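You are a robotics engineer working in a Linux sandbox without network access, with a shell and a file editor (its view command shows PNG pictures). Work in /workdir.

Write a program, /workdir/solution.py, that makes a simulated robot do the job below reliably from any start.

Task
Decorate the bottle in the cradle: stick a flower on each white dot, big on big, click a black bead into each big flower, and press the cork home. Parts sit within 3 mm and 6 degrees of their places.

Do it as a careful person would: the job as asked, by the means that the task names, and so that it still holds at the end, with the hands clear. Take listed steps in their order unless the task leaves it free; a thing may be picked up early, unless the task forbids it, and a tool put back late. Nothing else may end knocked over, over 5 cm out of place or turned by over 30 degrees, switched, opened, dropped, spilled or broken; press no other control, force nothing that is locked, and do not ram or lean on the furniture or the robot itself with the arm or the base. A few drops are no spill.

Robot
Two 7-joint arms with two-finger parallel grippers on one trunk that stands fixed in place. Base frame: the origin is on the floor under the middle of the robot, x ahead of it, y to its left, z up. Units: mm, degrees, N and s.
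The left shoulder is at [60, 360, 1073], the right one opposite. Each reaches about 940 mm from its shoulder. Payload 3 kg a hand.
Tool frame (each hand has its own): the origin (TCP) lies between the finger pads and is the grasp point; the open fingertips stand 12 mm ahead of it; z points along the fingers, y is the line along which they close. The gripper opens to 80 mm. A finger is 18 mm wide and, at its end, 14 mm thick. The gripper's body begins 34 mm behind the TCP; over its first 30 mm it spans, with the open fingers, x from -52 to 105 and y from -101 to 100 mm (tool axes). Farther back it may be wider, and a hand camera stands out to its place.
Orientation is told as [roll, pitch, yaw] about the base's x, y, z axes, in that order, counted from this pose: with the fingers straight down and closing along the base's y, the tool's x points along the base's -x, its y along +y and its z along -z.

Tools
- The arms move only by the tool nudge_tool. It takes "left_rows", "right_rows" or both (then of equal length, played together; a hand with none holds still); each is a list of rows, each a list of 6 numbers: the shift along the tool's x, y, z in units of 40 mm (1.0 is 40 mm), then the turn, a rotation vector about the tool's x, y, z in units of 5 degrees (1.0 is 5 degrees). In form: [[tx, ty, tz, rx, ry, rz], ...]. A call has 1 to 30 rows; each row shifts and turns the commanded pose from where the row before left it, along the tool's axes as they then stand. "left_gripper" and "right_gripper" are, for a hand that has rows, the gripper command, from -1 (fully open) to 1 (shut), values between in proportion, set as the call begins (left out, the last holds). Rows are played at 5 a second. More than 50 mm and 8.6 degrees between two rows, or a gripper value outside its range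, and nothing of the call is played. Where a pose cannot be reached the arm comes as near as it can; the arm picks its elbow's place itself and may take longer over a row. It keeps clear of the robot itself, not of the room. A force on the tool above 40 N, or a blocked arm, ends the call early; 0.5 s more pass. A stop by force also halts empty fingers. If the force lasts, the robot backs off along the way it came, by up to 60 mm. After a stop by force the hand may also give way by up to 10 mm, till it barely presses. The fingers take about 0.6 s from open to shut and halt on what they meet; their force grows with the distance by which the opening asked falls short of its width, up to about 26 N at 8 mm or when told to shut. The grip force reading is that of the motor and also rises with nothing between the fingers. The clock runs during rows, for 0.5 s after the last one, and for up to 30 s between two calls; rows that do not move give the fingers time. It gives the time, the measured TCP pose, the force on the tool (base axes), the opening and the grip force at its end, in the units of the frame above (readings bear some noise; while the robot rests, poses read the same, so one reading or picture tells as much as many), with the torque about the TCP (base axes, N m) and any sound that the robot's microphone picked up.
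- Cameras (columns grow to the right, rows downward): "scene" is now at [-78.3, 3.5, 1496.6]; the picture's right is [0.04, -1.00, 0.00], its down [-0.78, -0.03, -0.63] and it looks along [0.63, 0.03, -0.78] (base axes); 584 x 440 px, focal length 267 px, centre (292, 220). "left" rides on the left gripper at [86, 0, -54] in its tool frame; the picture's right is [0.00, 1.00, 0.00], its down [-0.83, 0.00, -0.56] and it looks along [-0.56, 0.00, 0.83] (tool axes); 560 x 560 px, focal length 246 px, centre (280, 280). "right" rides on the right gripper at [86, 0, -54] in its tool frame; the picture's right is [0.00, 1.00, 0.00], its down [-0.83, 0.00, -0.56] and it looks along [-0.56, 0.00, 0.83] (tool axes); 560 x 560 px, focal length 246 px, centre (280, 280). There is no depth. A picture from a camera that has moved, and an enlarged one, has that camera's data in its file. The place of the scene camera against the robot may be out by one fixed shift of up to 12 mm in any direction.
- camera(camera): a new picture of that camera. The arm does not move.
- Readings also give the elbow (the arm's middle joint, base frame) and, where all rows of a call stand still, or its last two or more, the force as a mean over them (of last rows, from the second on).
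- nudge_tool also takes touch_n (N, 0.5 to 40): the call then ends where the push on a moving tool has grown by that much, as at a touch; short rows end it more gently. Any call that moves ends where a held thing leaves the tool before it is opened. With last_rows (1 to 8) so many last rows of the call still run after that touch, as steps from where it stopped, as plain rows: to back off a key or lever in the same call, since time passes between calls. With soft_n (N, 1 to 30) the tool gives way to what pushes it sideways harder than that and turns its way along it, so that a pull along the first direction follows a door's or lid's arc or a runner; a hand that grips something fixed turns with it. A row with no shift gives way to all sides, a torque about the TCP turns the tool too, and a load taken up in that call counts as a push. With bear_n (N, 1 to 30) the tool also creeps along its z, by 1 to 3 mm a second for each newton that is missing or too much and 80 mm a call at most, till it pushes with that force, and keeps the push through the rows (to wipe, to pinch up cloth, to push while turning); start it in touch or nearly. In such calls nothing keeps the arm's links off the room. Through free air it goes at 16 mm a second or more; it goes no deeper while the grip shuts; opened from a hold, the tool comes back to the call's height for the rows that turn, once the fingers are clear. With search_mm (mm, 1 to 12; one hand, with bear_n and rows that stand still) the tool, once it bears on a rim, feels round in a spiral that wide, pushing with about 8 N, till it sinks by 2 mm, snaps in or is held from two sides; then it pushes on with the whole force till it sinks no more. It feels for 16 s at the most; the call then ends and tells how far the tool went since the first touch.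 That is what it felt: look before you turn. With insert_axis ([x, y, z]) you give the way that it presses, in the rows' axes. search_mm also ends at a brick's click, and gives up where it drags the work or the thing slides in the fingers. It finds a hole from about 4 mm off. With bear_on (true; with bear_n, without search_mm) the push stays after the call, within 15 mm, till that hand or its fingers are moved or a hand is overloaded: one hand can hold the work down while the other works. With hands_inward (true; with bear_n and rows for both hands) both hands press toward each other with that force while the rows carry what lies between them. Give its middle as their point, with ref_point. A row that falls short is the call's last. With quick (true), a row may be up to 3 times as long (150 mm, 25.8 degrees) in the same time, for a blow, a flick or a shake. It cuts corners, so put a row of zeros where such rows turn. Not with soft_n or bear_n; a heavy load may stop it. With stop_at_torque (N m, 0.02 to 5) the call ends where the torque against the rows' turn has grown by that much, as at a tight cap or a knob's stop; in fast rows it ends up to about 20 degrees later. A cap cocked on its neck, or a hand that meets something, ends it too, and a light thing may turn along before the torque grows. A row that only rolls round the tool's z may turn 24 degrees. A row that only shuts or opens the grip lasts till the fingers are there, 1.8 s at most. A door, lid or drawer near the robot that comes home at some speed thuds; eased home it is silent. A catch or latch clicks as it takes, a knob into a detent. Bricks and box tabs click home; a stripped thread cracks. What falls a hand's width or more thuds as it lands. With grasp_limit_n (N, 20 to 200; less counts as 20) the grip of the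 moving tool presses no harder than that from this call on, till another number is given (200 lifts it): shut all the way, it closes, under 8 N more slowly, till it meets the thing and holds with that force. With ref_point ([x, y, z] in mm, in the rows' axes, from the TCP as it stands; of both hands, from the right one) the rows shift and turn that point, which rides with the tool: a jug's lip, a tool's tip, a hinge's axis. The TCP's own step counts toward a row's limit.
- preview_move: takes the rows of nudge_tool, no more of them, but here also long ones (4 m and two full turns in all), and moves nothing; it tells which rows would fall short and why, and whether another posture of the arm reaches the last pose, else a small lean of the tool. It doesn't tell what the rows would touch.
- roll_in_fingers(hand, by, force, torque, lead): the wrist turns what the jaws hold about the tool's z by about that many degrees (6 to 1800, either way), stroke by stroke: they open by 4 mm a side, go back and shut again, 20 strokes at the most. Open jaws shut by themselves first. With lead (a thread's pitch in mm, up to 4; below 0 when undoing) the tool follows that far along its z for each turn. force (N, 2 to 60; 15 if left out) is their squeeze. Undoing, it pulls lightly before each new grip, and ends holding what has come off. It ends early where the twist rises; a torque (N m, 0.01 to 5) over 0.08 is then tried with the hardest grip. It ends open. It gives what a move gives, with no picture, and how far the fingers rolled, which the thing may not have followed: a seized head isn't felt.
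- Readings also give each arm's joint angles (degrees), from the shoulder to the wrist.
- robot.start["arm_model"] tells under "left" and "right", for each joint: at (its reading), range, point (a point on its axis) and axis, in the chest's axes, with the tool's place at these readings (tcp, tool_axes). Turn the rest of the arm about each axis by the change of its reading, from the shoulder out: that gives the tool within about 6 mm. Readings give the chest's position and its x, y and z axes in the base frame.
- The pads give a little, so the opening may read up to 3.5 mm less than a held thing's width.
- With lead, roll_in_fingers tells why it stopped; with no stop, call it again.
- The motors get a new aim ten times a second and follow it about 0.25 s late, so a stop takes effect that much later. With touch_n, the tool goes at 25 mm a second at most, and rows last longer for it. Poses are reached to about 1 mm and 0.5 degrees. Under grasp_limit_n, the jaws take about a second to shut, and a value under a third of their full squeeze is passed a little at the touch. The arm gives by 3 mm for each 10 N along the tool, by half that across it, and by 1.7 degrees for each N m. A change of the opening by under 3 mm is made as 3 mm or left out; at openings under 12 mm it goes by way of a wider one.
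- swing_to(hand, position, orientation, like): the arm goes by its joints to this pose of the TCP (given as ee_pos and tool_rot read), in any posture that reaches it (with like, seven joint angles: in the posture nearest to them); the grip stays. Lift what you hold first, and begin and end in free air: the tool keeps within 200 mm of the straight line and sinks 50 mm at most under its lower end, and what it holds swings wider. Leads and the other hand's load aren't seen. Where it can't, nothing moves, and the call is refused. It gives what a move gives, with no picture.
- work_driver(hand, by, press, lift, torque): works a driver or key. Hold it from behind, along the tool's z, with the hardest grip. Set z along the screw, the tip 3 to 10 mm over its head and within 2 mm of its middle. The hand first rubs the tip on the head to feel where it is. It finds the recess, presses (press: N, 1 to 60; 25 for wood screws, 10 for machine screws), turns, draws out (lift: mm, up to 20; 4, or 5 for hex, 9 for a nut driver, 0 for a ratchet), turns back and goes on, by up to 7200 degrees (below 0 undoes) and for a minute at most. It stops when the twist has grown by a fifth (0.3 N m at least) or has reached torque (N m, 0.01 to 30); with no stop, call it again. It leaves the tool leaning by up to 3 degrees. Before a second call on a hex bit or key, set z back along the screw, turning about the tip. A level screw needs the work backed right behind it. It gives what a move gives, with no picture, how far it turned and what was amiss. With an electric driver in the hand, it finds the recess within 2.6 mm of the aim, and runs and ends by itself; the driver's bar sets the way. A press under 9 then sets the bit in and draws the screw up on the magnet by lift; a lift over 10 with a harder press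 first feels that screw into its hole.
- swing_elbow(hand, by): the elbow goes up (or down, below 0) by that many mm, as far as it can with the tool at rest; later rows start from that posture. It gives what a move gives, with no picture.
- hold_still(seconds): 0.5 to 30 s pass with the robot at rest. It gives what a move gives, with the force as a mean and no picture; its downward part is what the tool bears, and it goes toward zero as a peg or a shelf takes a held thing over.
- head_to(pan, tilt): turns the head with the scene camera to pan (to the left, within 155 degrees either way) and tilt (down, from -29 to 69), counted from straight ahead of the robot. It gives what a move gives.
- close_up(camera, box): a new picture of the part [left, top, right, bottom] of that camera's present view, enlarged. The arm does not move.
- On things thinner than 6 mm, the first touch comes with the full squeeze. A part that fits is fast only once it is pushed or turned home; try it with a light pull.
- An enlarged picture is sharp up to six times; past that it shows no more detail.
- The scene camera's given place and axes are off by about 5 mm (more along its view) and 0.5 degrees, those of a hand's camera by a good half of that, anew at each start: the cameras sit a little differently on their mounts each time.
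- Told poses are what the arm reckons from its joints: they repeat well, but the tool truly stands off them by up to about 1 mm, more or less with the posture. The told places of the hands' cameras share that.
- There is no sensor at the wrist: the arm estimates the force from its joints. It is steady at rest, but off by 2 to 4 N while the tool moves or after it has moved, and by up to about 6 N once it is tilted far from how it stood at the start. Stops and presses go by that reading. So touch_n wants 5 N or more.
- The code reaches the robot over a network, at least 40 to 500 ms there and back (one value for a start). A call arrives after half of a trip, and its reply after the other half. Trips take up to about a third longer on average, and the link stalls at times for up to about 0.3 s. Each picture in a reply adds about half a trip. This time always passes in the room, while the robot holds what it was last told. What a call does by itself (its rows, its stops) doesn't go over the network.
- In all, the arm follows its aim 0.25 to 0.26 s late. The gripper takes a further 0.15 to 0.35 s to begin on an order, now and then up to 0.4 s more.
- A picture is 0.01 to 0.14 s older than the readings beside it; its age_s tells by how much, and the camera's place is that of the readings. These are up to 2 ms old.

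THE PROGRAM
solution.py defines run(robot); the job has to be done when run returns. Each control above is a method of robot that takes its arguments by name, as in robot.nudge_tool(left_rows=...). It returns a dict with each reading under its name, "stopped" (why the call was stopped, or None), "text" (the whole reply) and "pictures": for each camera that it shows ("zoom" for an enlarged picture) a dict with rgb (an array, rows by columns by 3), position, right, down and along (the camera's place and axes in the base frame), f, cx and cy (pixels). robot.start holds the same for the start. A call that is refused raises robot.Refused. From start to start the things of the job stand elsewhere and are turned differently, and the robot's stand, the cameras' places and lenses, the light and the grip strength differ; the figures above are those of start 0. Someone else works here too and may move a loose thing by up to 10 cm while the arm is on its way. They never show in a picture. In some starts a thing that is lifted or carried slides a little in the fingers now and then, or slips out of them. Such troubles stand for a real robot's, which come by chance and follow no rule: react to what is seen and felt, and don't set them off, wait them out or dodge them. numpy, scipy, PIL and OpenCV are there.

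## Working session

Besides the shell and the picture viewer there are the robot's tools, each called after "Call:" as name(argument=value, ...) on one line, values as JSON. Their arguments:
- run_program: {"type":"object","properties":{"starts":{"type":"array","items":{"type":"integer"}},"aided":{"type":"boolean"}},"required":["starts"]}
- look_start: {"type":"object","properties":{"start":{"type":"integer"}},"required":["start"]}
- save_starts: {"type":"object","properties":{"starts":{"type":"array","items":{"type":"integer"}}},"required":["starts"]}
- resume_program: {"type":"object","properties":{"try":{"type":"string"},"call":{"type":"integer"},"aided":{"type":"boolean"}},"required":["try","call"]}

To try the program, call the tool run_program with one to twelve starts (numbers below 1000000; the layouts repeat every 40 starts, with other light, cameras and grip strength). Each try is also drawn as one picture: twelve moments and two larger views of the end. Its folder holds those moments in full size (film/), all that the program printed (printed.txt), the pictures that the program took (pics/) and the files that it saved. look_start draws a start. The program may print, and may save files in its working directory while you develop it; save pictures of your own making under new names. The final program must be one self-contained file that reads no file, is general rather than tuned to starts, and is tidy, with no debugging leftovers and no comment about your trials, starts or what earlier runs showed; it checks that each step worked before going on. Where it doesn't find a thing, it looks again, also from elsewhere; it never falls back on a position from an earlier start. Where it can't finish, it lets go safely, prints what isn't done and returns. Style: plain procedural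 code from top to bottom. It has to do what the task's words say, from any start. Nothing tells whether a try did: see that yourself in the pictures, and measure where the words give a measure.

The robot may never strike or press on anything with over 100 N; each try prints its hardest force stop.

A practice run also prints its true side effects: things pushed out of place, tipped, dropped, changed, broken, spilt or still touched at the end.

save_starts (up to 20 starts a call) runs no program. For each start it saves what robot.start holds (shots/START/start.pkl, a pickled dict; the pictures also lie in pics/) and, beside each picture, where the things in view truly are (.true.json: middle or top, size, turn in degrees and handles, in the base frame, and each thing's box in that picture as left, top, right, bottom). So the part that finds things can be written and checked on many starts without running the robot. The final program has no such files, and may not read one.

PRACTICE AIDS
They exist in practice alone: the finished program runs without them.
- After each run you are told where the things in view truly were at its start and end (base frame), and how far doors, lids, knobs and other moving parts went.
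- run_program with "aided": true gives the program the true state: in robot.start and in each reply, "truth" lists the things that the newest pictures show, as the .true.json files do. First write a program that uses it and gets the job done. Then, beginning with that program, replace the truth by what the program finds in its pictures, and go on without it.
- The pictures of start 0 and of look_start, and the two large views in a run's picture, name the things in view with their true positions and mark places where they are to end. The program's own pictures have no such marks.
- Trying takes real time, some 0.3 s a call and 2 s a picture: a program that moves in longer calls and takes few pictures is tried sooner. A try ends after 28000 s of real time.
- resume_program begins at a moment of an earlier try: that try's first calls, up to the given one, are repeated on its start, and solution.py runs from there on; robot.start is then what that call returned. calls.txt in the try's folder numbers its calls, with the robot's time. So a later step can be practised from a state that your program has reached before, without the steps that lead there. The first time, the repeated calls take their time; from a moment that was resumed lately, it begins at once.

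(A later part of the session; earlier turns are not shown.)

```bash
cd /workdir; for s in 31 151; do grep "plan \|contact\|released\|seat .*small\|  dot\|^# R\|^# !" runs/055_start$s/log.txt | cut -c1-170 | sed -n 14,62p; echo; done
```

```text
   dot [-0.2  0.1  0. ] 6.1 1.0
  contact p34 small [ 67 -26  26] tilt 0 m 0.63 err [-0.3 -0.7 -0.8] tt 2 off [-0.2 -0.3  1.1  0.2 -0.1  0.2] miss [-0.7 -0.2 -0. ]
  released p35 small [ 67 -26  26] tilt 1 m 0.77 err [-0.3 -0.5  0.2] tt 0 miss [-0.7 -0.  -0. ]
   seat p36 small [47 24 26] tilt 1 m 0.69 err [-0.9 -0.4  0.2] tt 0 off [ 0.3 -2.3]
   seat p36 small [ 67 -26  26] tilt 1 m 0.46 err [-0.3 -0.3  0.1] tt 0 off [0.2 1.2]
   seat p38 small [47 24 26] tilt 1 m 0.66 err [-0.8 -0.3  0.1] tt 0 off [ 0.2 -2.3]
   seat p38 small [ 67 -26  26] tilt 1 m 0.48 err [ 0.1 -0.6  0.1] tt 0 off [0.4 0.5]
   seat p39 small [44 25 26] tilt 1 m 0.63 err [-0.4 -0.2  0. ] tt 0 off [ 0.9 -2.3]
   seat p39 small [ 65 -26  26] tilt 1 m 0.47 err [-0.8 -0.6  0. ] tt 0 off [1.3 0.3]
# R B off 5.2 in 1.7 -0 depth 0.0 tilt 0 put [ 0.4 -2.2] press [0. 0.] jolt -4 [ 0.5 -0.1]
# R F off 5.2 in 1.7 l29 depth 0.6 tilt 1 put [0.2 1.2] press [ 0.2 -0.7] jolt -4 [ 0.9 -0.2]
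  plan left [ 872   14  828    0   45 -199] op 23 cost 6.0 c [-6.5 -0.6  9.4]
   dot [-0.2  0.2  0. ] 6.0 1.0
  contact p44 small [43 25 26] tilt 0 m 0.65 err [-0.5 -0.7 -0.8] tt 2 off [ 0.3 -0.5 -0.3  0.1 -0.1  0.2] miss [ 0.2 -0.1 -0. ]
  released p45 small [43 25 26] tilt 1 m 0.84 err [-0.4 -0.7  0.2] tt 0 miss [ 0.4 -0.1 -0. ]
   seat p46 small [47 26 26] tilt 1 m 0.67 err [-0.6 -0.8  0.2] tt 0 off [ 0.4 -1.4]
   seat p46 small [ 68 -26  26] tilt 1 m 0.47 err [ 0.1 -0.5  0.1] tt 0 off [1.  0.2]
   seat p48 small [48 25 26] tilt 1 m 0.68 err [-0.4 -0.4  0.1] tt 0 off [ 1.2 -2.4]
   seat p48 small [ 68 -26  26] tilt 2 m 0.51 err [ 0.2 -0.4  0.1] tt 0 off [1.1 0.1]
  plan right [823  -7 828   0 -35  13] op 23 cost 4.8 c [ 5.3  0.5 10. ]
   dot [-0.8 -1.1  0. ] 6.1 1.0
  contact p53 small [ 69 -25  27] tilt 1 m 0.85 err [ 0.3 -1.1 -0.9] tt 0 off [ 0.7 -0.1 -0.3  0.3 -0.1 -0.1] miss [-0.3 -1.1  0. ]
  contact p54 small [ 66 -25  26] tilt 1 m 0.80 err [-0.3 -0.  -0.1] tt 0 off [ 0.5  1.1 -0.1  0.   0.1 -0.2] miss [ 0.1  1.9 -0. ]
  contact p55 small [ 69 -25  26] tilt 1 m 0.78 err [-0.4 -0.7 -1.1] tt 0 off [-0.3 -0.2 -0.1  0.   0.1 -0.2] miss [-0.  -0.7 -0. ]
  released p56 small [ 68 -24  26] tilt 0 m 0.78 err [ 0.6 -0.2 -0.2] tt 0 miss [ 1.  -0.3 -0.2]
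   seat p57 small [49 24 26] tilt 1 m 0.64 err [-0.3 -0.6  0. ] tt 0 off [ 1.2 -2.3]
   seat p57 small [ 69 -25  26] tilt 0 m 0.54 err [-0.6 -1.  -0.2] tt 0 off [1.8 1.5]
   seat p59 small [49 24 26] tilt 1 m 0.66 err [-0.2 -0.7  0. ] tt 0 off [ 1.2 -2.2]
   seat p59 small [ 69 -25  26] tilt 0 m 0.53 err [-0.4 -1.1 -0.2] tt 0 off [1.7 1.5]
   seat p60 small [51 24 26] tilt 1 m 0.69 err [ 0.3 -0.2  0.1] tt 0 off [ 0.3 -2.4]
   seat p60 small [ 72 -24  26] tilt 0 m 0.60 err [ 0.4 -0.1 -0.1] tt 0 off [1.2 1.6]
# R B off 2.5 in 1.7 l40 depth 0.6 tilt 0 put [ 0.4 -1.4] press [ 0.7 -1. ] jolt 3 [-0.8  0. ]
# R F off 2.5 in 1.7 r30 depth -0.3 tilt 0 put [1.8 1.5] press [-0.1 -0. ] jolt 3 [-0.5  0.1]
  plan left [ 871   12  828    0   50 -208] op 23 cost 6.6 c [-5.9 -0.6  9.9]
   dot [-0.5  0.   0. ] 6.0 1.0
  contact p65 small [50 26 26] tilt 0 m 0.82 err [ 0.2 -0.2 -0.8] tt 3 off [ 0.4  0.6  0.2 -0.  -0.1  0.1] miss [ 0.7  0.6 -0. ]
  released p66 small [50 26 26] tilt 1 m 0.86 err [-0.  -0.7  0.2] tt 0 miss [ 0.4  0.2 -0. ]
   seat p67 small [50 26 26] tilt 1 m 0.67 err [-0.3 -0.9  0.2] tt 0 off [-0.  -0.6]
   seat p67 small [ 72 -25  26] tilt 0 m 0.52 err [-0.1 -0.2 -0.1] tt 0 off [1.3 1.6]
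   seat p69 small [50 27 26] tilt 1 m 0.64 err [-0.5 -0.2  0.1] tt 0 off [-0.6 -0.2]
   seat p69 small [ 72 -25  26] tilt 0 m 0.46 err [ 0.2 -0.2 -0.1] tt 0 off [1.3 1.5]
  plan right [825 -11 828   0 -30  23] op 23 cost 4.8 c [ 4.8  0.5 10.3]
   dot [-0.5 -0.8  0. ] 6.1 1.0
  contact p74 small [ 71 -27  26] tilt 0 m 0.72 err [ 0.5  0.5 -1.1] tt 4 off [ 0.1  0.6 -0.4 -0.3 -0.1  0.1] miss [-1.2  0.7 -0. ]
  contact p75 small [ 71 -25  26] tilt 0 m 0.78 err [ 0.3 -0.1 -1. ] tt 2 off [ 0.7  0.7 -0.5 -0.2  0.1  0. ] miss [ 0.7  0.1 -0. ]
  released p76 small [ 71 -25  26] tilt 0 m 0.79 err [ 0.5 -0.2 -0.1] tt 0 miss [ 0.9 -0.  -0.2]
   seat p77 small [50 27 26] tilt 1 m 0.61 err [ 0.2 -0.3  0. ] tt 0 off [-0.5 -0.1]
   seat p77 small [ 72 -26  26] tilt 0 m 0.47 err [-0.  -0.7 -0.1] tt 0 off [1.  0.6]
   seat p79 small [47 27 26] tilt 1 m 0.61 err [ 0.3 -0.6  0. ] tt 0 off [-0.4 -0.1]

   dot [-0.4 -0.4  0. ] 6.0 1.0
  contact p38 small [47 27 26] tilt 0 m 0.84 err [ 0.3  0.3 -0.7] tt 2 off [ 0.4 -0.2  1.3  0.5  0.1  0.3] miss [ 0.2  0.4 -0. ]
  released p39 small [47 27 26] tilt 0 m 0.91 err [0.5 0.2 0.3] tt 0 miss [ 0.5  0.3 -0. ]
   seat p40 small [47 27 26] tilt 0 m 0.67 err [-0.1  0.2  0.3] tt 0 off [-0.  -0.3]
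  plan right [ 771 -163  786    0   20  -68] op 23 cost 4.5 c [-5.   0.5  9.9]
   dot [ 0.5 -0.5  0. ] 6.1 1.0
# ! set_flower: the flower did not get down to its dot
   seat p47 small [47 27 26] tilt 1 m 0.62 err [ 0.2 -0.2  0.2] tt 0 off [ 0.1 -0.2]
  plan right [ 774 -123  786    0   20  164] op 23 cost 4.2 c [-5.  -0.5 10.1]
   dot [-0.2  0.   0. ] 6.1 1.0
  contact p54 small [ 68 -25  26] tilt 1 m 0.69 err [-0.8 -1.2 -0.8] tt 0 off [-0.   0.3  0.3 -0.   0.4 -0. ] miss [ 0.  -0.5 -0. ]
  released p55 small [ 67 -25  26] tilt 0 m 0.70 err [-0.7 -0.9  0.2] tt 0 miss [ 0.1 -0.2 -0. ]
   seat p56 small [47 27 26] tilt 1 m 0.64 err [0.3 0.3 0.2] tt 0 off [ 0.1 -0.2]
   seat p56 small [ 67 -25  26] tilt 0 m 0.40 err [-0.3 -0.7  0.2] tt 0 off [0.3 1. ]
   seat p58 small [47 27 26] tilt 1 m 0.66 err [ 0.4 -0.2  0.2] tt 0 off [ 0.  -0.2]
   seat p58 small [ 68 -26  26] tilt 0 m 0.44 err [ 0.1 -1.3  0.2] tt 0 off [0.4 0.3]
   seat p59 small [44 27 26] tilt 1 m 0.67 err [ 0.4 -0.4  0.1] tt 0 off [ 0.9 -0.1]
   seat p59 small [ 65 -26  26] tilt 0 m 0.50 err [ 0.1 -0.5  0.1] tt 0 off [1.3 0.2]
# R B off 2.5 in 0.7 -0 depth 0.0 tilt 0 put [-0.  -0.3] press [0. 0.] jolt -4 [0.9 0.1]
# R F off 2.5 in 0.7 r30 depth -0.0 tilt 0 put [0.3 1. ] press [ 0.1 -0.7] jolt -4 [ 0.9 -0.1]
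  plan left [ 876   15  828    0   45 -211] op 23 cost 5.9 c [-6.5  0.5  9.4]
   dot [-0.5  0.1  0. ] 6.0 1.0
  contact p64 small [43 27 26] tilt 0 m 0.72 err [-0.7 -0.4 -0.7] tt 2 off [ 0.1 -0.2 -0.  -0.3  0.1 -0.1] miss [ 0.5 -0.2 -0. ]
  released p65 small [43 27 26] tilt 1 m 0.88 err [-0.4 -0.3  0.3] tt 0 miss [ 0.8 -0.1 -0. ]
   seat p66 small [47 27 26] tilt 0 m 0.66 err [-0.7 -0.2  0.3] tt 0 off [0.3 0.1]
   seat p66 small [ 68 -25  26] tilt 0 m 0.45 err [-0.3  0.6  0.2] tt 0 off [1.  0.3]
   seat p68 small [48 27 26] tilt 0 m 0.63 err [0.1 0.5 0.2] tt 0 off [ 0.4 -0.3]
   seat p68 small [ 69 -25  26] tilt 0 m 0.42 err [-0.1  0.4  0.2] tt 0 off [1.1 0.3]
  plan right [824  -8 828   0 -30  23] op 23 cost 4.7 c [ 4.7  0.5 10.1]
   dot [ 0.8 -0.2  0. ] 6.2 1.0
  contact p73 small [ 68 -23  26] tilt 1 m 0.71 err [ 2.1  0.9 -0.8] tt 0 off [ 0.3  0.  -0.3  0.2  0.2  0.1] miss [ 0.5 -0.2 -0. ]
  released p74 small [ 69 -24  26] tilt 1 m 0.86 err [1.2 0.2 0.2] tt 0 miss [-0.4 -0.8 -0. ]
   seat p75 small [48 28 26] tilt 0 m 0.62 err [ 0.4 -0.1  0.2] tt 0 off [ 0.5 -0.2]
   seat p75 small [ 69 -26  26] tilt 1 m 0.45 err [ 0.  -0.6  0.2] tt 0 off [ 1.3 -0.8]
   seat p77 small [48 28 26] tilt 0 m 0.64 err [ 0.4 -0.9  0.2] tt 0 off [ 0.5 -0.2]
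   seat p77 small [ 69 -27  26] tilt 1 m 0.44 err [ 0.  -0.5  0.2] tt 0 off [ 1.4 -1.9]
   seat p78 small [50 27 26] tilt 0 m 0.69 err [-0.1 -0.   0.2] tt 0 off [-0.1 -0.3]
   seat p78 small [ 70 -27  26] tilt 1 m 0.54 err [ 0.6 -0.4  0.2] tt 0 off [ 0.1 -1.6]
# R B off 4.0 in 0.7 l39 depth 0.8 tilt 1 put [0.3 0.1] press [ 0.1 -0.4] jolt 2 [-0.5 -0. ]
# R F off 4.0 in 0.7 r30 depth -0.1 tilt 0 put [ 1.3 -0.8] press [ 0.  -1.1] jolt 2 [-1.2  0.2]
  plan left [ 874   14  828    0   50 -212] op 23 cost 6.5 c [-5.9  0.5  9.9]
   dot [-0.3 -0.   0. ] 6.0 1.0
  contact p83 small [50 27 26] tilt 0 m 0.80 err [-0.1 -0.5 -0.7] tt 2 off [ 0.5  0.  -0.  -0.3  0.1 -0.3] miss [ 0.6 -0.3 -0. ]
  released p84 small [50 27 26] tilt 0 m 0.90 err [ 0.1 -0.2  0.3] tt 0 miss [ 0.9 -0.1 -0. ]
   seat p85 small [50 27 26] tilt 0 m 0.64 err [-0.4 -0.   0.3] tt 0 off [ 0.3 -0.1]
   seat p85 small [ 70 -28  26] tilt 1 m 0.43 err [ 0.  -0.1  0.2] tt 0 off [ 0.3 -1.8]
   seat p87 small [51 26 26] tilt 0 m 0.66 err [0.3 0.4 0.3] tt 0 off [ 0.8 -0.7]
   seat p87 small [ 70 -28  26] tilt 1 m 0.48 err [ 0.1 -0.3  0.2] tt 0 off [ 0.4 -1.8]
  plan right [821  -9 828   0 -30  24] op 23 cost 4.6 c [ 4.7  0.5 10.1]
```

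```bash
cd /workdir; ls; ls src dev; wc -l src/*; diff -r src src_v9
```

```text
__pycache__
callof.py
dev
e1.py
e2.py
final_v1.py
fitend.py
last.py
lib.py
lint.py
mk.sh
mkfinal.sh
mont.py
pics
pk.py
runs
shots
solution.py
src
src_v1
src_v2
src_v3
src_v4
src_v5
src_v6
src_v7
src_v8
src_v9
start0
sub.py
sv.py
t1.py
t10.py
t11.py
t12.py
t13.py
t14.py
t15.py
t16.py
t17.py
t18.py
t19.py
t2.py
t20.py
t21.py
t22.py
t23.py
t24.py
t25.py
t26.py
t27.py
t28.py
t29.py
t3.py
t30.py
t31.py
t32.py
t33.py
t34.py
t35.py
t4.py
t5.py
t6.py
t7.py
t8.py
t9.py
tab.py
dev:
base.py
ex1.py
ex10.py
ex11.py
ex12.py
ex13.py
ex14.py
ex15.py
ex16.py
ex17.py
ex18.py
ex19.py
ex2.py
ex20.py
ex21.py
ex22.py
ex23.py
ex24.py
ex25.py
ex26.py
ex3.py
ex4.py
ex5.py
ex6.py
ex7.py
ex8.py
ex9.py
exlib.py
full.py
h5.py
tools.py

src:
a_head.py
b_motion.py
c_vision.py
d_shapes.py
e_bottle.py
f_parts.py
g_find.py
h_plan.py
i_act.py
j_job.py
   72 src/a_head.py
  366 src/b_motion.py
  127 src/c_vision.py
   91 src/d_shapes.py
  217 src/e_bottle.py
  125 src/f_parts.py
  232 src/g_find.py
  202 src/h_plan.py
  240 src/i_act.py
  378 src/j_job.py
 2050 total
diff -r src/a_head.py src_v9/a_head.py
29,30c29
< # As the arm gives under a downward push, it slips away from its shoulder by one share of that
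< # give, and back along its fingers by another.
---
> # As the arm gives under a downward push, it slips away from its shoulder by this share of it.
32d30
< LENGTHWISE = 0.25
diff -r src/h_plan.py src_v9/h_plan.py
172c172
<     for lean in (0, -15, 15, -30, 30, -40, 45, 60, 75, -60, -75):
---
>     for lean in (0, -15, 15, -30, 30, 45, 60, 75, -60, -75):
178d177
<             costs += 0.8 * (lean > 20) * abs(direction[2])
diff -r src/i_act.py src_v9/i_act.py
174,176c174,175
<     pose = state[hand]["pose"]
<     inward, fingers = unit((SHOULDERS[hand] - pose[:3]) * [1, 1, 0]), axes_of(pose)[:, 2]
<     return direction - direction[2] * (SAG * inward - LENGTHWISE * fingers[2] * fingers * [1, 1, 0])
---
>     inward = unit((SHOULDERS[hand] - state[hand]["pose"][:3]) * [1, 1, 0])
>     return direction - SAG * direction[2] * inward
```

```bash
cd /workdir; cat src/a_head.py src/i_act.py
```

```text
"""Decorate the bottle in the cradle: flowers on the dots, beads in the big flowers, cork home.

Units are mm, degrees, N and s. A tool pose is [x, y, z, roll, pitch, yaw] in the base frame,
with the yaw counted on past half a turn, as the wrist winds up. The bench frame has its origin
in the middle of the bottle, u from the neck to the bottom, v to the back of the table, z up.
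"""
from contextlib import suppress

import cv2
import numpy as np
from scipy.linalg import block_diag
from scipy.optimize import least_squares
from scipy.spatial.transform import Rotation

HANDS = ("left", "right")
UP = np.array([0.0, 0.0, 1.0])
STILL = [0.0] * 6
FINGERS_DOWN = np.diag([-1.0, 1.0, -1.0])
SHOULDERS = {"left": np.array([60, 360, 1073]), "right": np.array([60, -360, 1073])}
PARKED = {"left": [330, 480, 1130, 0, 0, 0], "right": [330, -480, 1130, 0, 0, 0]}

# The hand, in the tool frame.
CAMERA_PLACE = np.array([86.0, 0.0, -54.0])
CAMERA_SIGHT = np.array([-0.562, 0.0, 0.827])
PAD_NOTCHES = np.array([[8.75, 0.0, 3.4], [0.0, 0.0, -5.35]])
PAD_HALF_WIDTH = 9.0
FINGERTIP = 12.0
FINGER_THICKNESS = 14.0
# As the arm gives under a downward push, it slips away from its shoulder by one share of that
# give, and back along its fingers by another.
SAG = 0.27
LENGTHWISE = 0.25

# The work, in the bench frame. An obstacle is a column: u from, u to, v from, v to, how far
# it reaches out beyond that, and its top.
BOTTLE_TOP = 22.0
BOARD_TOP = -22.0
TABLE_TOP = -31.0
MOUTH = -102.5
TABLE = [-2000, 2000, -2000, 2000, 0, TABLE_TOP]
BOARD = [-272, 328, -150, 90, 0, BOARD_TOP]
SHEET = [155, 305, -105, 45, 0, BOARD_TOP + 1.5]
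RACK = [-242, -112, -120, -90, 0, -14]
BOTTLE = [[-25, 73, -22, 22, 30, 15], [-25, 75, -22, 22, 24, BOTTLE_TOP],
          [-92, -55, -19, 19, 0, 19], [MOUTH, -92, -14, 14, 0, 15]]
CRADLE = [-18, 82, -65, 65, 0, -6]
END_STOP = [103, 118, -40, 40, 0, 2]
DARK_GAP = [92, 112, -42, 42, 0, 0]
GROUND = [TABLE, BOARD, SHEET, RACK, CRADLE, END_STOP] + BOTTLE
CORK_REST = [-236, -203, -16, 25, 0, -17]
CLUTTER = [[100, 460, 140, 900, 0, 135], [-400, 900, 225, 900, 0, 45], [-345, -95, 285, 900, 0, 280],
           [570, 900, 90, 900, 0, 100], [-900, -380, 120, 900, 0, 230]]
FIXTURES = GROUND + [CORK_REST] + CLUTTER
WORK_AREA = [[-310, 530, -178, 130, 0, 0], [-310, 100, 130, 190, 0, 0]]
PLAN_U, PLAN_V = np.meshgrid(np.arange(-36, 94, 0.4), np.arange(-37, 37, 0.4))

FAMILY = {"big": "flower", "small": "flower", "bead": "bead", "cork": "cork"}
NAMES = {"big": "big flower", "small": "small flower", "bead": "bead", "cork": "cork"}
# How far below its origin a part bears on its seat, and how far short of it the grip may leave it.
SHOULDER = {"big": 4.5, "small": 4.5, "bead": 3.9, "cork": 9.5}
MAY_STOP_SHORT = {"big": 0.1, "small": 0.1, "bead": 3.2, "cork": 6.0}
# Half the length and half the width of the patch where a pad touches a part.
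CONTACT = {"big": (3.3, 5), "small": (3.3, 3.2), "bead": (3.3, 1.5), "cork": (7, 4)}
SURE = 1.3

state = {}


class Trouble(Exception):
    """A step did not work out."""


# ---------------------------------------------------------------- handling

def creep(hand, pose, touch):
    """Move slowly to a pose. Tells whether something was touched on the way."""
    stopped = go(hand, [pose], step=1.5, touch_n=touch)
    if stopped and "as much as was asked" not in stopped:
        raise Trouble(f"the {hand} arm was stopped: {stopped}")
    return bool(stopped)


def rise(hand, height=25):
    """Lift the hand straight up."""
    move(hand, [shifted(state[hand]["pose"], UP * height)], step=12)


def let_go(hand, wider=7):
    """Open the fingers a little, leave the part where it is, and lift the hand off it."""
    arm = state[hand]
    arm["held"] = None
    set_opening(hand, arm["opening"] + wider)
    rise(hand)


def check_grip(hand):
    held = state[hand]["held"]
    if state[hand]["opening"] < 0.6 * thickness_of(held) + 2:
        state[hand]["held"] = None
        raise Trouble(f"the {NAMES[held['kind']]} is not between the fingers")


def pick(part, plan):
    """Take a part as planned. Tells whether the hand could get there."""
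    hand, pose = plan["hand"], plan["pose"]
    make_room_for(hand)
    if not travel(hand, shifted(pose, UP * 30), plan["opening"] + 8, [pose]):
        return False
    seen = fit_part(part, [close_up(hand, part["centre"], 32)], (3, 3, 0.5, 1, 1, 3))
    log('hover', seen)  # DEV
    forget(part)
    state["tried"].append((hand, pose))
    state["last seen"] = part["centre"]
    if not seen["shown"]:
        seen = part
    elif seen["match"] < 0.4 * part["match"]:
        raise Trouble(f"the {NAMES[part['kind']]} is no longer where it was")
    pose = shifted(pose, seen["centre"] - part["centre"])
    move(hand, [shifted(pose, UP * 14)], opening=plan["opening"])
    move(hand, [shifted(pose, UP * 6)], step=4)
    if creep(hand, pose, 7) and state[hand]["pose"][2] > pose[2] + 2:
        raise Trouble(f"the fingers did not get round the {NAMES[part['kind']]}")
    held = in_hand(seen, state[hand]["pose"])
    print('   at grip', (state[hand]["pose"] - pose).round(1))  # DEV
    play(hand, [STILL] * 6, opening=0)
    state[hand]["held"] = dict(held, centre=held["centre"] * [1, 0, 1])
    check_grip(hand)
    rise(hand)
    check_grip(hand)
    return True


def lay_down(hand):
    """Lay the held part on a free spot of the board."""
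    make_room_for(hand)
    held = state[hand]["held"]
    poses, costs = layings(hand, held)
    for k in cheapest(costs, 12):
        if travel(hand, shifted(poses[k], UP * 20), then=[poses[k]]):
            check_grip(hand)
            move(hand, [shifted(poses[k], UP * 6)], step=5)
            creep(hand, poses[k], 6)
            laid = in_room(held, state[hand]["pose"])
            state["last seen"] = laid["centre"]
            let_go(hand)
            state["loose"].append({"kind": held["kind"], "centre": laid["centre"],
                                   "axes": laid["axes"], "sure": 2})
            return state["loose"][-1]
    raise Trouble(f"there is no way to lay the {NAMES[held['kind']]} down")


def lay_anew(part):
    """Pick a part up anyhow and lay it on a free spot. Gives it there, or None."""
    for plan in plans(part, None)[:8]:
        log('stage', part, plan)  # DEV
        if pick(part, plan):
            return lay_down(plan["hand"])
    return None


def fetch(seat, stands=()):
    """Get a part into a grip from which it fits a seat, or else a stand. Gives hand and place.

    A part that sits badly in the seat is taken up again. Where there is no such grip, the part
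    is laid down anew, or else what lies in the way.
    """
    kind, near, stray = seat["kind"], seat["centre"], seat["part"]
    seat["part"] = None
    state["loose"] += [stray] if stray else []
    for _ in range(6):
        part, stray = stray or find(kind, near), None
        neighbours = neighbours_of(part)
        for place in [seat, *stands]:
            for plan in plans(part, place)[:6]:
                log('plan' if place is seat else 'via', part, plan)  # DEV
                if pick(part, plan):
                    return plan["hand"], place
        laid = lay_anew(part)
        if not laid and not any(lay_anew(other) for other in neighbours):
            state["passed over"].append(part)
            raise Trouble(f"the {NAMES[kind]} cannot be gripped where it lies")
        near = (laid or part)["centre"]
    raise Trouble(f"the {NAMES[kind]} would not lie well for a grip")


def held_as_seen(held, view):
    """How a view shows the held part to sit between the pads, which keep it square to them."""
    tool, closing = axes_of(view["pose"]), np.array([0, 1, 0])
    pointing = unit(held["axes"][:, 2] * [1, 0, 1])
    square = Rotation.align_vectors([pointing], [held["axes"][:, 2]])[0].as_matrix() @ held["axes"]
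    sight = unit(held["centre"] * [1, 0, 1] - CAMERA_PLACE)
    axes = block_diag(*[tool @ np.c_[np.cross(closing, line), closing, line]
                        for line in (sight, pointing)])
    spins = [0] if held["kind"] in HEADS else [0, -20, 20]
    fits = []
    for slide, tip, spin, _ in block([0, -2.5, 2.5], [0, -15, 15], spins, 0):
        guess = dict(held, centre=held["centre"] + slide * np.cross(closing, sight), gripped=True,
                     axes=turn(closing * tip) @ turn(pointing * spin) @ square)
        fits.append(fit_part(in_room(guess, view["pose"]), [view], (2, 0.3, 0.08, 0.3, 3, 10), axes,
                             (2, 1.6, 1.2, 0.8, 0.6)))
    scores = [fit["match"] - 0.004 * angle_between(fit["axes"][:, 2], tool @ pointing) for fit in fits]
    return dict(fits[np.argmax(scores)], gripped=False)


def look_at_held(hand):
    """Measure again how the held part sits between the pads."""
    arm = state[hand]
    check_grip(hand)
    held = arm["held"]
    size = np.ptp(points_of(held), axis=0).max()
    view = close_up(hand, in_room(held, arm["pose"])["centre"], 4 + 0.8 * size)
    dump('held', view, held=held)  # DEV
    seen = held_as_seen(held, view)
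    log('held', seen, was=held, now=in_hand(seen, arm["pose"]))  # DEV
    if seen["match"] < 0.3:
        raise Trouble(f"the {NAMES[held['kind']]} does not sit well in the fingers")
    arm["held"] = in_hand(seen, arm["pose"])


def seated(hand, seat, like):
    """The pose, nearest in its angles to a given one, that has the held part in its seat."""
    held, outward = state[hand]["held"], seat["axes"][:, 2]
    pointing = unit(held["axes"][:, 2] * [1, 0, 1])
    tool = axes_of(like)
    tool = Rotation.align_vectors([outward], [tool @ pointing])[0].as_matrix() @ tool
    angles = angles_of(tool)
    angles[2] += 360 * round((like[5] - angles[2]) / 360)
    height = SHOULDER[held["kind"]] + shortfall(held["kind"], held["centre"], pointing)
    return pose_with(seat["centre"] + outward * height, held["centre"], *angles)


def bring(hand, seat):
    """Carry the held part to where the camera sees it and its seat. Gives the seated pose."""
    poses, costs = seatings(hand, state[hand]["held"], seat, slack=2)
    outward = seat["axes"][:, 2]
    for k in cheapest(costs, 15):
        way_in = [shifted(poses[k], outward * 22), poses[k]]
        if travel(hand, lookouts(poses[[k]], outward)[0], then=way_in):
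            look_at_held(hand)
            return poses[k]
    raise Trouble(f"the {hand} hand cannot bring the {NAMES[seat['kind']]} to its place")


def lead_for(hand, direction):
    """The way to send the hand so that its arm, giving as it does, pushes in a direction."""
    pose = state[hand]["pose"]
    inward, fingers = unit((SHOULDERS[hand] - pose[:3]) * [1, 1, 0]), axes_of(pose)[:, 2]
    return direction - direction[2] * (SAG * inward - LENGTHWISE * fingers[2] * fingers * [1, 1, 0])


def bear(hand, direction, force, travel_limit):
    """Move along a line, step by step, till the hand pushes with a force or something snaps.

    The hand gives way to side forces. Tells by how much the arm then falls short of its aim.
    """
    arm = state[hand]
    axes, start, snapped = axes_of(arm["pose"]), arm["pose"][:3], state["snapped"]
    aim = start
    for _ in range(25):
        felt = arm["force"] - arm["idle force"]
        missing = force + felt @ direction
        print('     push %.1f' % ((arm["pose"][:3] - start) @ direction), arm["pose"][:3].round(1), felt.round(1), state['snapped'])  # DEV
        if abs(missing) < 2 or abs((arm["pose"][:3] - start) @ direction) > travel_limit:
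            break
        aside = np.clip((felt - direction * (felt @ direction)) / 12, -0.6, 0.6)
        step = lead_for(hand, direction) * np.clip(missing / 2.8, -4, 3) + aside
        aim = aim + step
        if play(hand, [[*(step @ axes / 80), 0, 0, 0]] * 2 + [STILL] * 2):
            return np.zeros(3)
        if state["snapped"] != snapped:
            break
    return aim - arm["pose"][:3]


def press(hand, point, direction, force, seconds, but, slope=0):
    """Press on a point with the shut fingertips, which dip toward the side of the slope.

    Gives how far past the point they came, or None if the hand cannot get there.
    """
    arm = state[hand]
    for pose, tip in touchings(hand, point, unit(direction - slope), obstacles(but)):
        if travel(hand, shifted(pose, -14 * direction), 0, [pose]):
            push = unit(direction + slope / 2)
            lead = lead_for(hand, push)
            move(hand, [shifted(pose, -9 * lead), shifted(pose, -4 * lead)], step=3)
            arm["idle force"] = arm["force"]
            print('   press pose', pose.round(1))  # DEV
            give = bear(hand, push, force, 22)
            note(state["robot"].hold_still(seconds=seconds))
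            reached = arm["pose"][:3]
            print('   give', give.round(1), 'reached', reached.round(1), (arm["force"] - arm["idle force"]).round(1))  # DEV
            # Easing off just as the arm has given keeps the fingertips from dragging the part.
            eased = shifted(arm["pose"], -give)
            move(hand, [eased, shifted(eased, -9 * lead)], step=3)
            move(hand, [shifted(pose, -14 * direction)], step=8)
            return (reached + axes_of(pose) @ tip - point) @ direction
    return None


def brace(hand):
    """Stand the shut fingers just behind the end stop of the cradle, so the board cannot slide."""
    along = state["bench"]["axes"][:, 0]
    for pose, _ in touchings(hand, from_bench([END_STOP[1] + 2, 0, -8]), -along, obstacles()):
        behind = shifted(pose, 8 * along)
        if travel(hand, shifted(behind, 15 * UP), 0, [behind, pose]):
            print('   brace', pose.round())  # DEV
            move(hand, [behind], step=4)
            creep(hand, pose, 6)
            return
    raise Trouble(f"the {hand} hand cannot reach the end stop of the cradle")
```

```bash
cd /workdir; cat src/j_job.py
```

```text
# ---------------------------------------------------------------- the steps of the job

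def inward_of(seat):
    """The level way from a seat to the bottle's middle line; nothing for a seat near that line."""
    across = state["bottle"]["axes"][:, 1]
    aside = (seat["centre"] - state["bottle"]["centre"]) @ across
    return -across * np.sign(aside) * (abs(aside) > 15)


def dot_in(view, seat):
    """The middle of a seat's dot as a view shows it."""
    red = smooth_colours(view)[0]
    dot, radius, seen = find_circle(view, red, seat["centre"], seat["radius"], 4, on_paint)
    print('   dot', (dot - seat["centre"]).round(1), round(radius, 1), round(seen, 2))  # DEV
    if seen < 0.75 or abs(radius - seat["radius"]) > 1:
        raise Trouble("the dot is not where it was")
    return np.r_[dot[:2], seat["centre"][2]]


def astray(seat):
    """Whether a flower lies so far off its dot that it has to be taken up again."""
    return FAMILY[seat["kind"]] == "flower" and gap_between(seat["part"], seat) > 2.2


def set_flower(seat):
    """Lay a flower on its dot, a hair toward the flat of the bottle."""
    hand, _ = fetch(seat)
    arm = state[hand]
    pose = bring(hand, seat)
    dot = dot_in(close_up(hand, seat["centre"], 20), seat)
    place = dot + 0.7 * inward_of(seat)
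    pose = seated(hand, dict(seat, centre=place), pose)
    aim = place + UP * SHOULDER[seat["kind"]]
    for lift in (8, 8, 0):
        move(hand, [shifted(pose, UP * 20), shifted(pose, UP * 9)], step=8)
        move(hand, [shifted(pose, UP * 4)], step=3)
        creep(hand, shifted(pose, -4 * UP), 6)
        check_grip(hand)
        if arm["pose"][2] > pose[2] + 3:
            raise Trouble("the flower did not get down to its dot")
        flower = in_room(arm["held"], arm["pose"])
        flower["centre"][2] = aim[2]
        view = close_up(hand, aim, 20)
        dump('contact', view, part=flower, aim=aim)  # DEV
        flower = fit_part(flower, [view], (2, 2, 0.1, 1, 1, 5))
        miss = (flower["centre"] - aim) * [1, 1, 0]
        log('contact', flower, off=(arm["pose"] - pose).round(1), miss=miss.round(1))  # DEV
        if flower["match"] < 0.35:
            raise Trouble("the flower does not lie flat on its dot")
        if np.linalg.norm(miss) < 1 or not lift:
            break
        pose = shifted(pose, (arm["pose"][:3] - pose[:3]) * [1, 1, 0] - miss)
        rise(hand, lift)
    let_go(hand)
    state["last seen"] = aim
    flower = fit_part(flower, [close_up(hand, aim, 22)], (3, 3, 0.1, 1, 1, 10))
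    log('released', flower, miss=(flower["centre"] - aim).round(1))  # DEV
    if flower["match"] > 0.45:
        seat.update(part=dict(flower, centre=flower["centre"] + seat["centre"] - dot), lie=None)
        if bead_in(seat):
            bead_in(seat)["centre"][:2] = seat["part"]["centre"][:2]
    if not seat["part"] or astray(seat):
        raise Trouble("the flower did not stay on the middle of its dot")


def settle(seat, home):
    """Note whether a part is home. The snap of a bead may loosen its flower, which is pressed again."""
    seat["home"] = home
    if home and "under" in seat:
        seat["under"].update(home=False, tries=0)


def stand_bead(hand, seat):
    """Stand the held bead in the hole of a big flower."""
    arm = state[hand]
    for _ in range(3):
        pose = bring(hand, seat)
        view = close_up(hand, seat["centre"], 20)
        flower = fit_part(seat["under"]["part"], [view], (3, 3, 0.1, 0.5, 0.5, 5))
        top = flower["centre"] + UP * SHOULDER["big"]
        hole, radius, seen = find_circle(view, -smooth_colours(view)[1], top, 2.8, 1.2)
        log('hole', flower, off=(hole - top).round(2), r=round(radius, 2), seen=seen)  # DEV
        if seen < 0.6 or abs(radius - 2.8) > 0.7:
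            raise Trouble("the hole of the flower is not where it was")
        pose = seated(hand, dict(seat, centre=hole), pose)
        move(hand, [shifted(pose, UP * 22), shifted(pose, UP * 13)], step=8)
        move(hand, [shifted(pose, UP * 7)], step=3)
        creep(hand, pose, 6)
        check_grip(hand)
        bead = in_room(arm["held"], arm["pose"])
        height = bead["centre"][2] - SHOULDER["bead"] - hole[2]
        print('   in', (arm["pose"] - pose).round(1), pose.round(), 'height %.1f' % height)  # DEV
        dump('beadin', close_up(hand, hole, 20), held=arm["held"], hole=hole); truth('bead', hole)  # DEV
        if height < 4.7 or state["snapped"]:
            let_go(hand)
            middle = seat["under"]["part"]["centre"] + UP * (SHOULDER["big"] + SHOULDER["bead"] + 1)
            seat["part"] = dict(bead, centre=middle, axes=np.eye(3), sunk=True)
            settle(seat, state["snapped"])
            return
        rise(hand, 15)
    raise Trouble("the stem of the bead did not find the hole")


def set_bead(seat):
    """Get a bead into the hole of a big flower.

    Where no grip on a lying bead gets there, the bead is first stood in another flower and then
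    taken from above.
    """
    free = [other for other in state["seats"]
            if "under" in other and other["under"]["home"] and not other["part"]]
    for other in free:
        other["centre"] = top_of(other["under"]["part"])
    hand, place = fetch(seat, [other for other in free if other is not seat])
    stand_bead(hand, place)
    if place is not seat and not place["home"]:
        seat["part"], place["part"] = place["part"], None
        stand_bead(*fetch(seat))


def find_neck(hand, pose, outward):
    """Start the held cork in the neck, feeling round the seated pose where it meets the rim."""
    arm = state[hand]
    ways = np.array([[0, 0, 1], [0, 0, -1], [0, 1, 0], [0, -1, 0]]) @ state["bench"]["axes"].T
    move(hand, [shifted(pose, outward * 24)], step=3)
    for aside in [np.zeros(3), *1.5 * ways, *3 * ways]:
        move(hand, [shifted(pose, aside + outward * 19)], step=3)
        arm["idle force"] = arm["force"]
        creep(hand, shifted(pose, aside + outward * 7), 10)
        print('   in', ((arm["pose"] - pose)[:3] @ state["bench"]["axes"]).round(1), arm["force"])  # DEV
        if (arm["pose"] - pose)[:3] @ outward < 11:
            return
        say('rim')  # DEV
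    move(hand, [shifted(pose, outward * 24)], step=5)
    raise Trouble("the cork did not find the neck")


def set_cork(seat):
    """Put the cork into the neck and push it in, while the other hand backs the cradle."""
    hand, _ = fetch(seat)
    arm, outward = state[hand], seat["axes"][:, 2]
    pose = bring(hand, seat)
    brace(other_hand(hand))
    look_at_held(hand)
    find_neck(hand, seated(hand, seat, pose), outward)
    bear(hand, -outward, 30, 30)
    bear(hand, -outward, 11, 15)
    cork = in_room(arm["held"], arm["pose"])
    seat["part"] = dict(cork, centre=seat["centre"] + outward * SHOULDER["cork"], sunk=True)
    let_go(hand, 14)
    seat["home"] = state["snapped"]


def bead_in(seat):
    return next((other["part"] for other in state["seats"] if other.get("under") is seat), None)


def press_flower(hand, seat):
    """Press a flower onto its dot. At the rounded edge of the bottle, press on its inner side."""
    part, inward = bead_in(seat) or seat["part"], inward_of(seat)
    point = top_of(part) + 3.5 * inward * (part is seat["part"])
    depth = press(hand, point, -UP, 20, 3, part, 0.13 * inward)
    if depth is None:
        return False
    print('   pressed %.1f' % depth)  # DEV
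    seat["home"] = abs(depth) < 4
    return True


def press_home(hand, seat):
    """Press a bead or the cork till it snaps in, or has shown that it goes no deeper."""
    part, outward = dict(seat["part"], axes=seat["axes"]), seat["axes"][:, 2]
    if part["kind"] == "cork":
        brace(other_hand(hand))
    seat["presses"] += 1
    force = 30 if seat["presses"] < 2 else 34
    depth = press(hand, top_of(part), -outward, force, 0.5, seat["part"], 0.1 * inward_of(seat))
    if depth is None:
        return False
    print('   pressed %.1f' % depth, state["snapped"])  # DEV
    settle(seat, state["snapped"] or (seat["presses"] > 2 and depth > -1.5))
    return True


def with_either_hand(step, seat):
    """Do a step with the hand that is at work or, where that cannot reach, with the other."""
    for hand in sorted(seat["hands"], key=lambda side: side != state["busy"]):
        make_room_for(hand)
        if step(hand, seat):
            return
    raise Trouble(f"no hand can reach the {NAMES[seat['kind']]} in its place")


# ---------------------------------------------------------------- the job

def look_down():
    """A view of the bottle from above, and the bottle as its outline shows it."""
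    hands = sorted(state["hands"], key=lambda side: side != state["busy"])
    for _ in range(2):
        middle = state["bottle"]["centre"]
        if any(face(hand, middle + UP * BOTTLE_TOP, 230) for hand in hands):
            view = close_up(state["busy"], middle, 150)
            fits = [fit_shape(state["bottle"], [outline_of(view, patch)], (50, 50, 0.01))
                    for patch in blue_patches(view, 3000)[:2]]
            bottle = min(fits, key=lambda fit: fit["misfit"], default=None)
            if bottle and bottle["misfit"] < 2:
                return view, bottle
        park(state["busy"])
        rough = find_bottle()
        follow(dict(rough, centre=np.r_[rough["centre"][:2], middle[2]]))
    raise Trouble("the bottle was lost from sight")


def check_seat(seat, view):
    """See whether a seat's part is still there and as it should be. What has slid is not stuck."""
    hand, doubt = state["busy"], (3, 3, 0.1, 0.5, 0.5, 5)
    part = fit_part(seat["part"], [view], doubt)
    if part["match"] < 0.4 and face(hand, seat["centre"], 165):
        say('closer %s %.2f' % (seat["kind"], part["match"]))  # DEV
        part = fit_part(seat["part"], [close_up(hand, seat["centre"], 30)], doubt)
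    seat["part"] = part
    lie = ((part["centre"] - seat["centre"]) @ state["bottle"]["axes"])[:2]
    log(' seat', part, off=lie.round(1))  # DEV
    if part["match"] < 0.3:
        print(f"a {NAMES[seat['kind']]} has left its place")
        say('gone %s %.2f' % (seat["kind"], part["match"]))  # DEV
        seat.update(part=None, home=False)
        look_over(hand, seat["centre"], 125, 280)
    elif seat["kind"] == "cork":
        seat["home"] &= -lie[0] < SHOULDER["cork"] + 2.2
    elif seat["kind"] != "bead":
        slid = seat["lie"] is not None and np.linalg.norm(lie - seat["lie"]) > 0.7
        if slid or astray(seat): say('%s %s %s by %s home %d after %s' % ('off' if astray(seat) else 'slid', seat["kind"], lie.round(1), seat["lie"] is not None and (lie - seat["lie"]).round(1), seat["home"], 'own' if state["now"] is seat else state["now"]["kind"]))  # DEV
        seat.update(lie=lie, home=seat["home"] and not slid and not astray(seat))


def check_work():
    """Look at the bottle from above: where it lies now, and which parts are in place."""
    view, bottle = look_down()
    follow(bottle)
    follow(by_its_paint(bottle, view))
    bottle = state["bottle"]
    dump('check', view, bottle=bottle, seats=state["seats"])  # DEV
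    print('  check p%d' % NP[0], to_bench(bottle["centre"]).round(1), 'yaw %.1f misfit %.2f paint %.2f' % (np.degrees(np.arctan2(*(state["bench"]["axes"].T @ bottle["axes"])[1::-1, 0])), bottle["misfit"], bottle["match"]), state["busy"], state[state["busy"]]["joints"].round().astype(int)); truth('bottle', bottle["centre"])  # DEV
    turned = angle_between(bottle["axes"][:, 0], state["bench"]["axes"][:, 0]) > 5
    if turned or gap_between(bottle, state["bench"]) > 4:
        shift = (bottle["centre"] - state["bench"]["centre"]) * [1, 1, 0]
        axes = (bottle if turned else state["bench"])["axes"]
        for arm in [state[hand] for hand in state["hands"]]:
            arm["bench"] = dict(bottle, centre=arm["bench"]["centre"] + shift, axes=axes)
        state["bench"] = state[state["busy"]]["bench"]
    for seat in state["seats"]:
        if seat["part"] and seat.get("under", seat)["part"]:
            check_seat(seat, view)


def attempt(step, *things):
    """Do a step. Tells whether it worked out, and prints what went wrong if not."""
    try:
        step(*things)
    except (Trouble, state["robot"].Refused, ValueError, IndexError, cv2.error) as trouble:
        print(trouble)
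        say('! %s: %s' % (step.__name__, str(trouble)[:90])); isinstance(trouble, Trouble) or __import__('traceback').print_exc(file=open('out.txt', 'a'))  # DEV
        return False
    return True


def put_aside(hand):
    check_grip(hand)
    rise(hand)
    lay_down(hand)


def free_hand(hand):
    """Lay down what a hand still holds, and lift it off the work."""
    arm = state[hand]
    if arm["held"]:
        attempt(put_aside, hand)
    if arm["held"]:
        creep(hand, shifted(arm["pose"], -UP * 150), 6)
        state["last seen"] = arm["pose"][:3]
        let_go(hand)
    elif to_bench(arm["pose"][:3])[2] < 60:
        go(hand, [shifted(arm["pose"], UP * 30)], step=10)


def free_hands():
    for hand in sorted(HANDS, key=lambda side: bool(state[side]["held"])):
        attempt(free_hand, hand)


def list_seats():
    """The places that take a part, in the order of the job; the flowers from the neck on."""
    hands = state["hands"]
    dots = max((state[hand]["dots"] for hand in hands), key=len)
    flowers = [{"kind": "big" if dot["radius"] > 8.5 else "small", "radius": dot["radius"],
                "centre": np.r_[dot["centre"][:2], from_bench(UP * BOTTLE_TOP)[2]],
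                "axes": np.eye(3), "hands": hands}
               for dot in sorted(dots, key=lambda dot: to_bench(dot["centre"])[0])]
    beads = [{"kind": "bead", "under": seat, "centre": seat["centre"] + UP * 2 * SHOULDER["big"],
              "axes": np.eye(3), "hands": hands} for seat in flowers if seat["kind"] == "big"]
    beads.sort(key=lambda seat: -to_bench(seat["centre"])[1])
    cork = {"kind": "cork", "hands": [nearest_hand(from_bench([MOUTH - 300, 0, 0]))],
            "centre": from_bench([MOUTH, 0, 0]), "axes": state["bench"]["axes"] @ turn([0, -90, 0])}
    seats = flowers + beads + [cork]
    for seat in seats:
        seat.update(part=None, home=False, lie=None, tries=0, presses=0, tried=[])
    return seats


def prepare():
    """Find the bottle, calibrate the hands' cameras on it, note its paint, look over the bench."""
    for hand in HANDS:
        park(hand)
    state["bench"] = state["bottle"] = find_bottle()
    state["hands"] = [hand for hand in HANDS if calibrate(hand) or calibrate(hand)]
    if not state["hands"]:
        raise Trouble("the bottle could not be measured")
    state["seats"] = list_seats()
    view, bottle = look_down()
    follow(bottle)
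    state["paint"] = paint_plan(view, bottle)[0]
    for seat in state["seats"]:
        if FAMILY[seat["kind"]] == "flower":
            seat["centre"] = dot_in(view, seat)
    survey([-40], 150, 330)
    print('loose', [(p['kind'], to_bench(p['centre'])[:2].round().tolist()) for p in state['loose'] if p['sure'] > SURE])  # DEV


def next_seat():
    for seat in state["seats"]:
        if not seat["home"] and seat["tries"] < 12 and seat.get("under", {"home": True})["home"]:
            return seat
    return None


def fill(seat):
    """The next step for a seat: put a part into it, or press the part that is in it."""
    print('SEAT', seat['kind'], to_bench(seat['centre']).round(), 'try', seat['tries'], 't', round(time.time() - T0))  # DEV
    family = FAMILY[seat["kind"]]
    seat["tries"] += 1
    state["now"] = seat  # DEV
    state.update({"tried": seat["tried"], "snapped": False, "last seen": None})
    if not seat["part"] or astray(seat):
        seat["presses"] = 0
        {"flower": set_flower, "bead": set_bead, "cork": set_cork}[family](seat)
    else:
        with_either_hand(press_flower if family == "flower" else press_home, seat)


def run(robot):
    state.clear()
    state.update({"robot": robot, "loose": [], "passed over": [], "seats": [], "snapped": False})
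    for hand in HANDS:
        state[hand] = {"pose": np.zeros(6), "mount": np.zeros(9), "held": None}
    note(robot.start)

    ready = attempt(prepare) or attempt(prepare)
    while ready and (seat := next_seat()):
        worked = attempt(fill, seat)
        free_hands()
        if not worked or shoulder_twist(state["busy"]) > 100:
            attempt(park, state["busy"])
        attempt(check_work)
        if not worked and state["last seen"] is not None:
            attempt(look_over, nearest_hand(state["last seen"]), state["last seen"], 125, 280)
    for hand in HANDS:
        attempt(park, hand)

    undone = [NAMES[seat["kind"]] for seat in state["seats"] if not seat["home"]]
    if not ready:
        print("Not done: nothing was put on the bottle.")
    elif undone:
        print("Not done: " + ", ".join(undone) + ".")
    else:
        print("Done: every part is in its place.")
```

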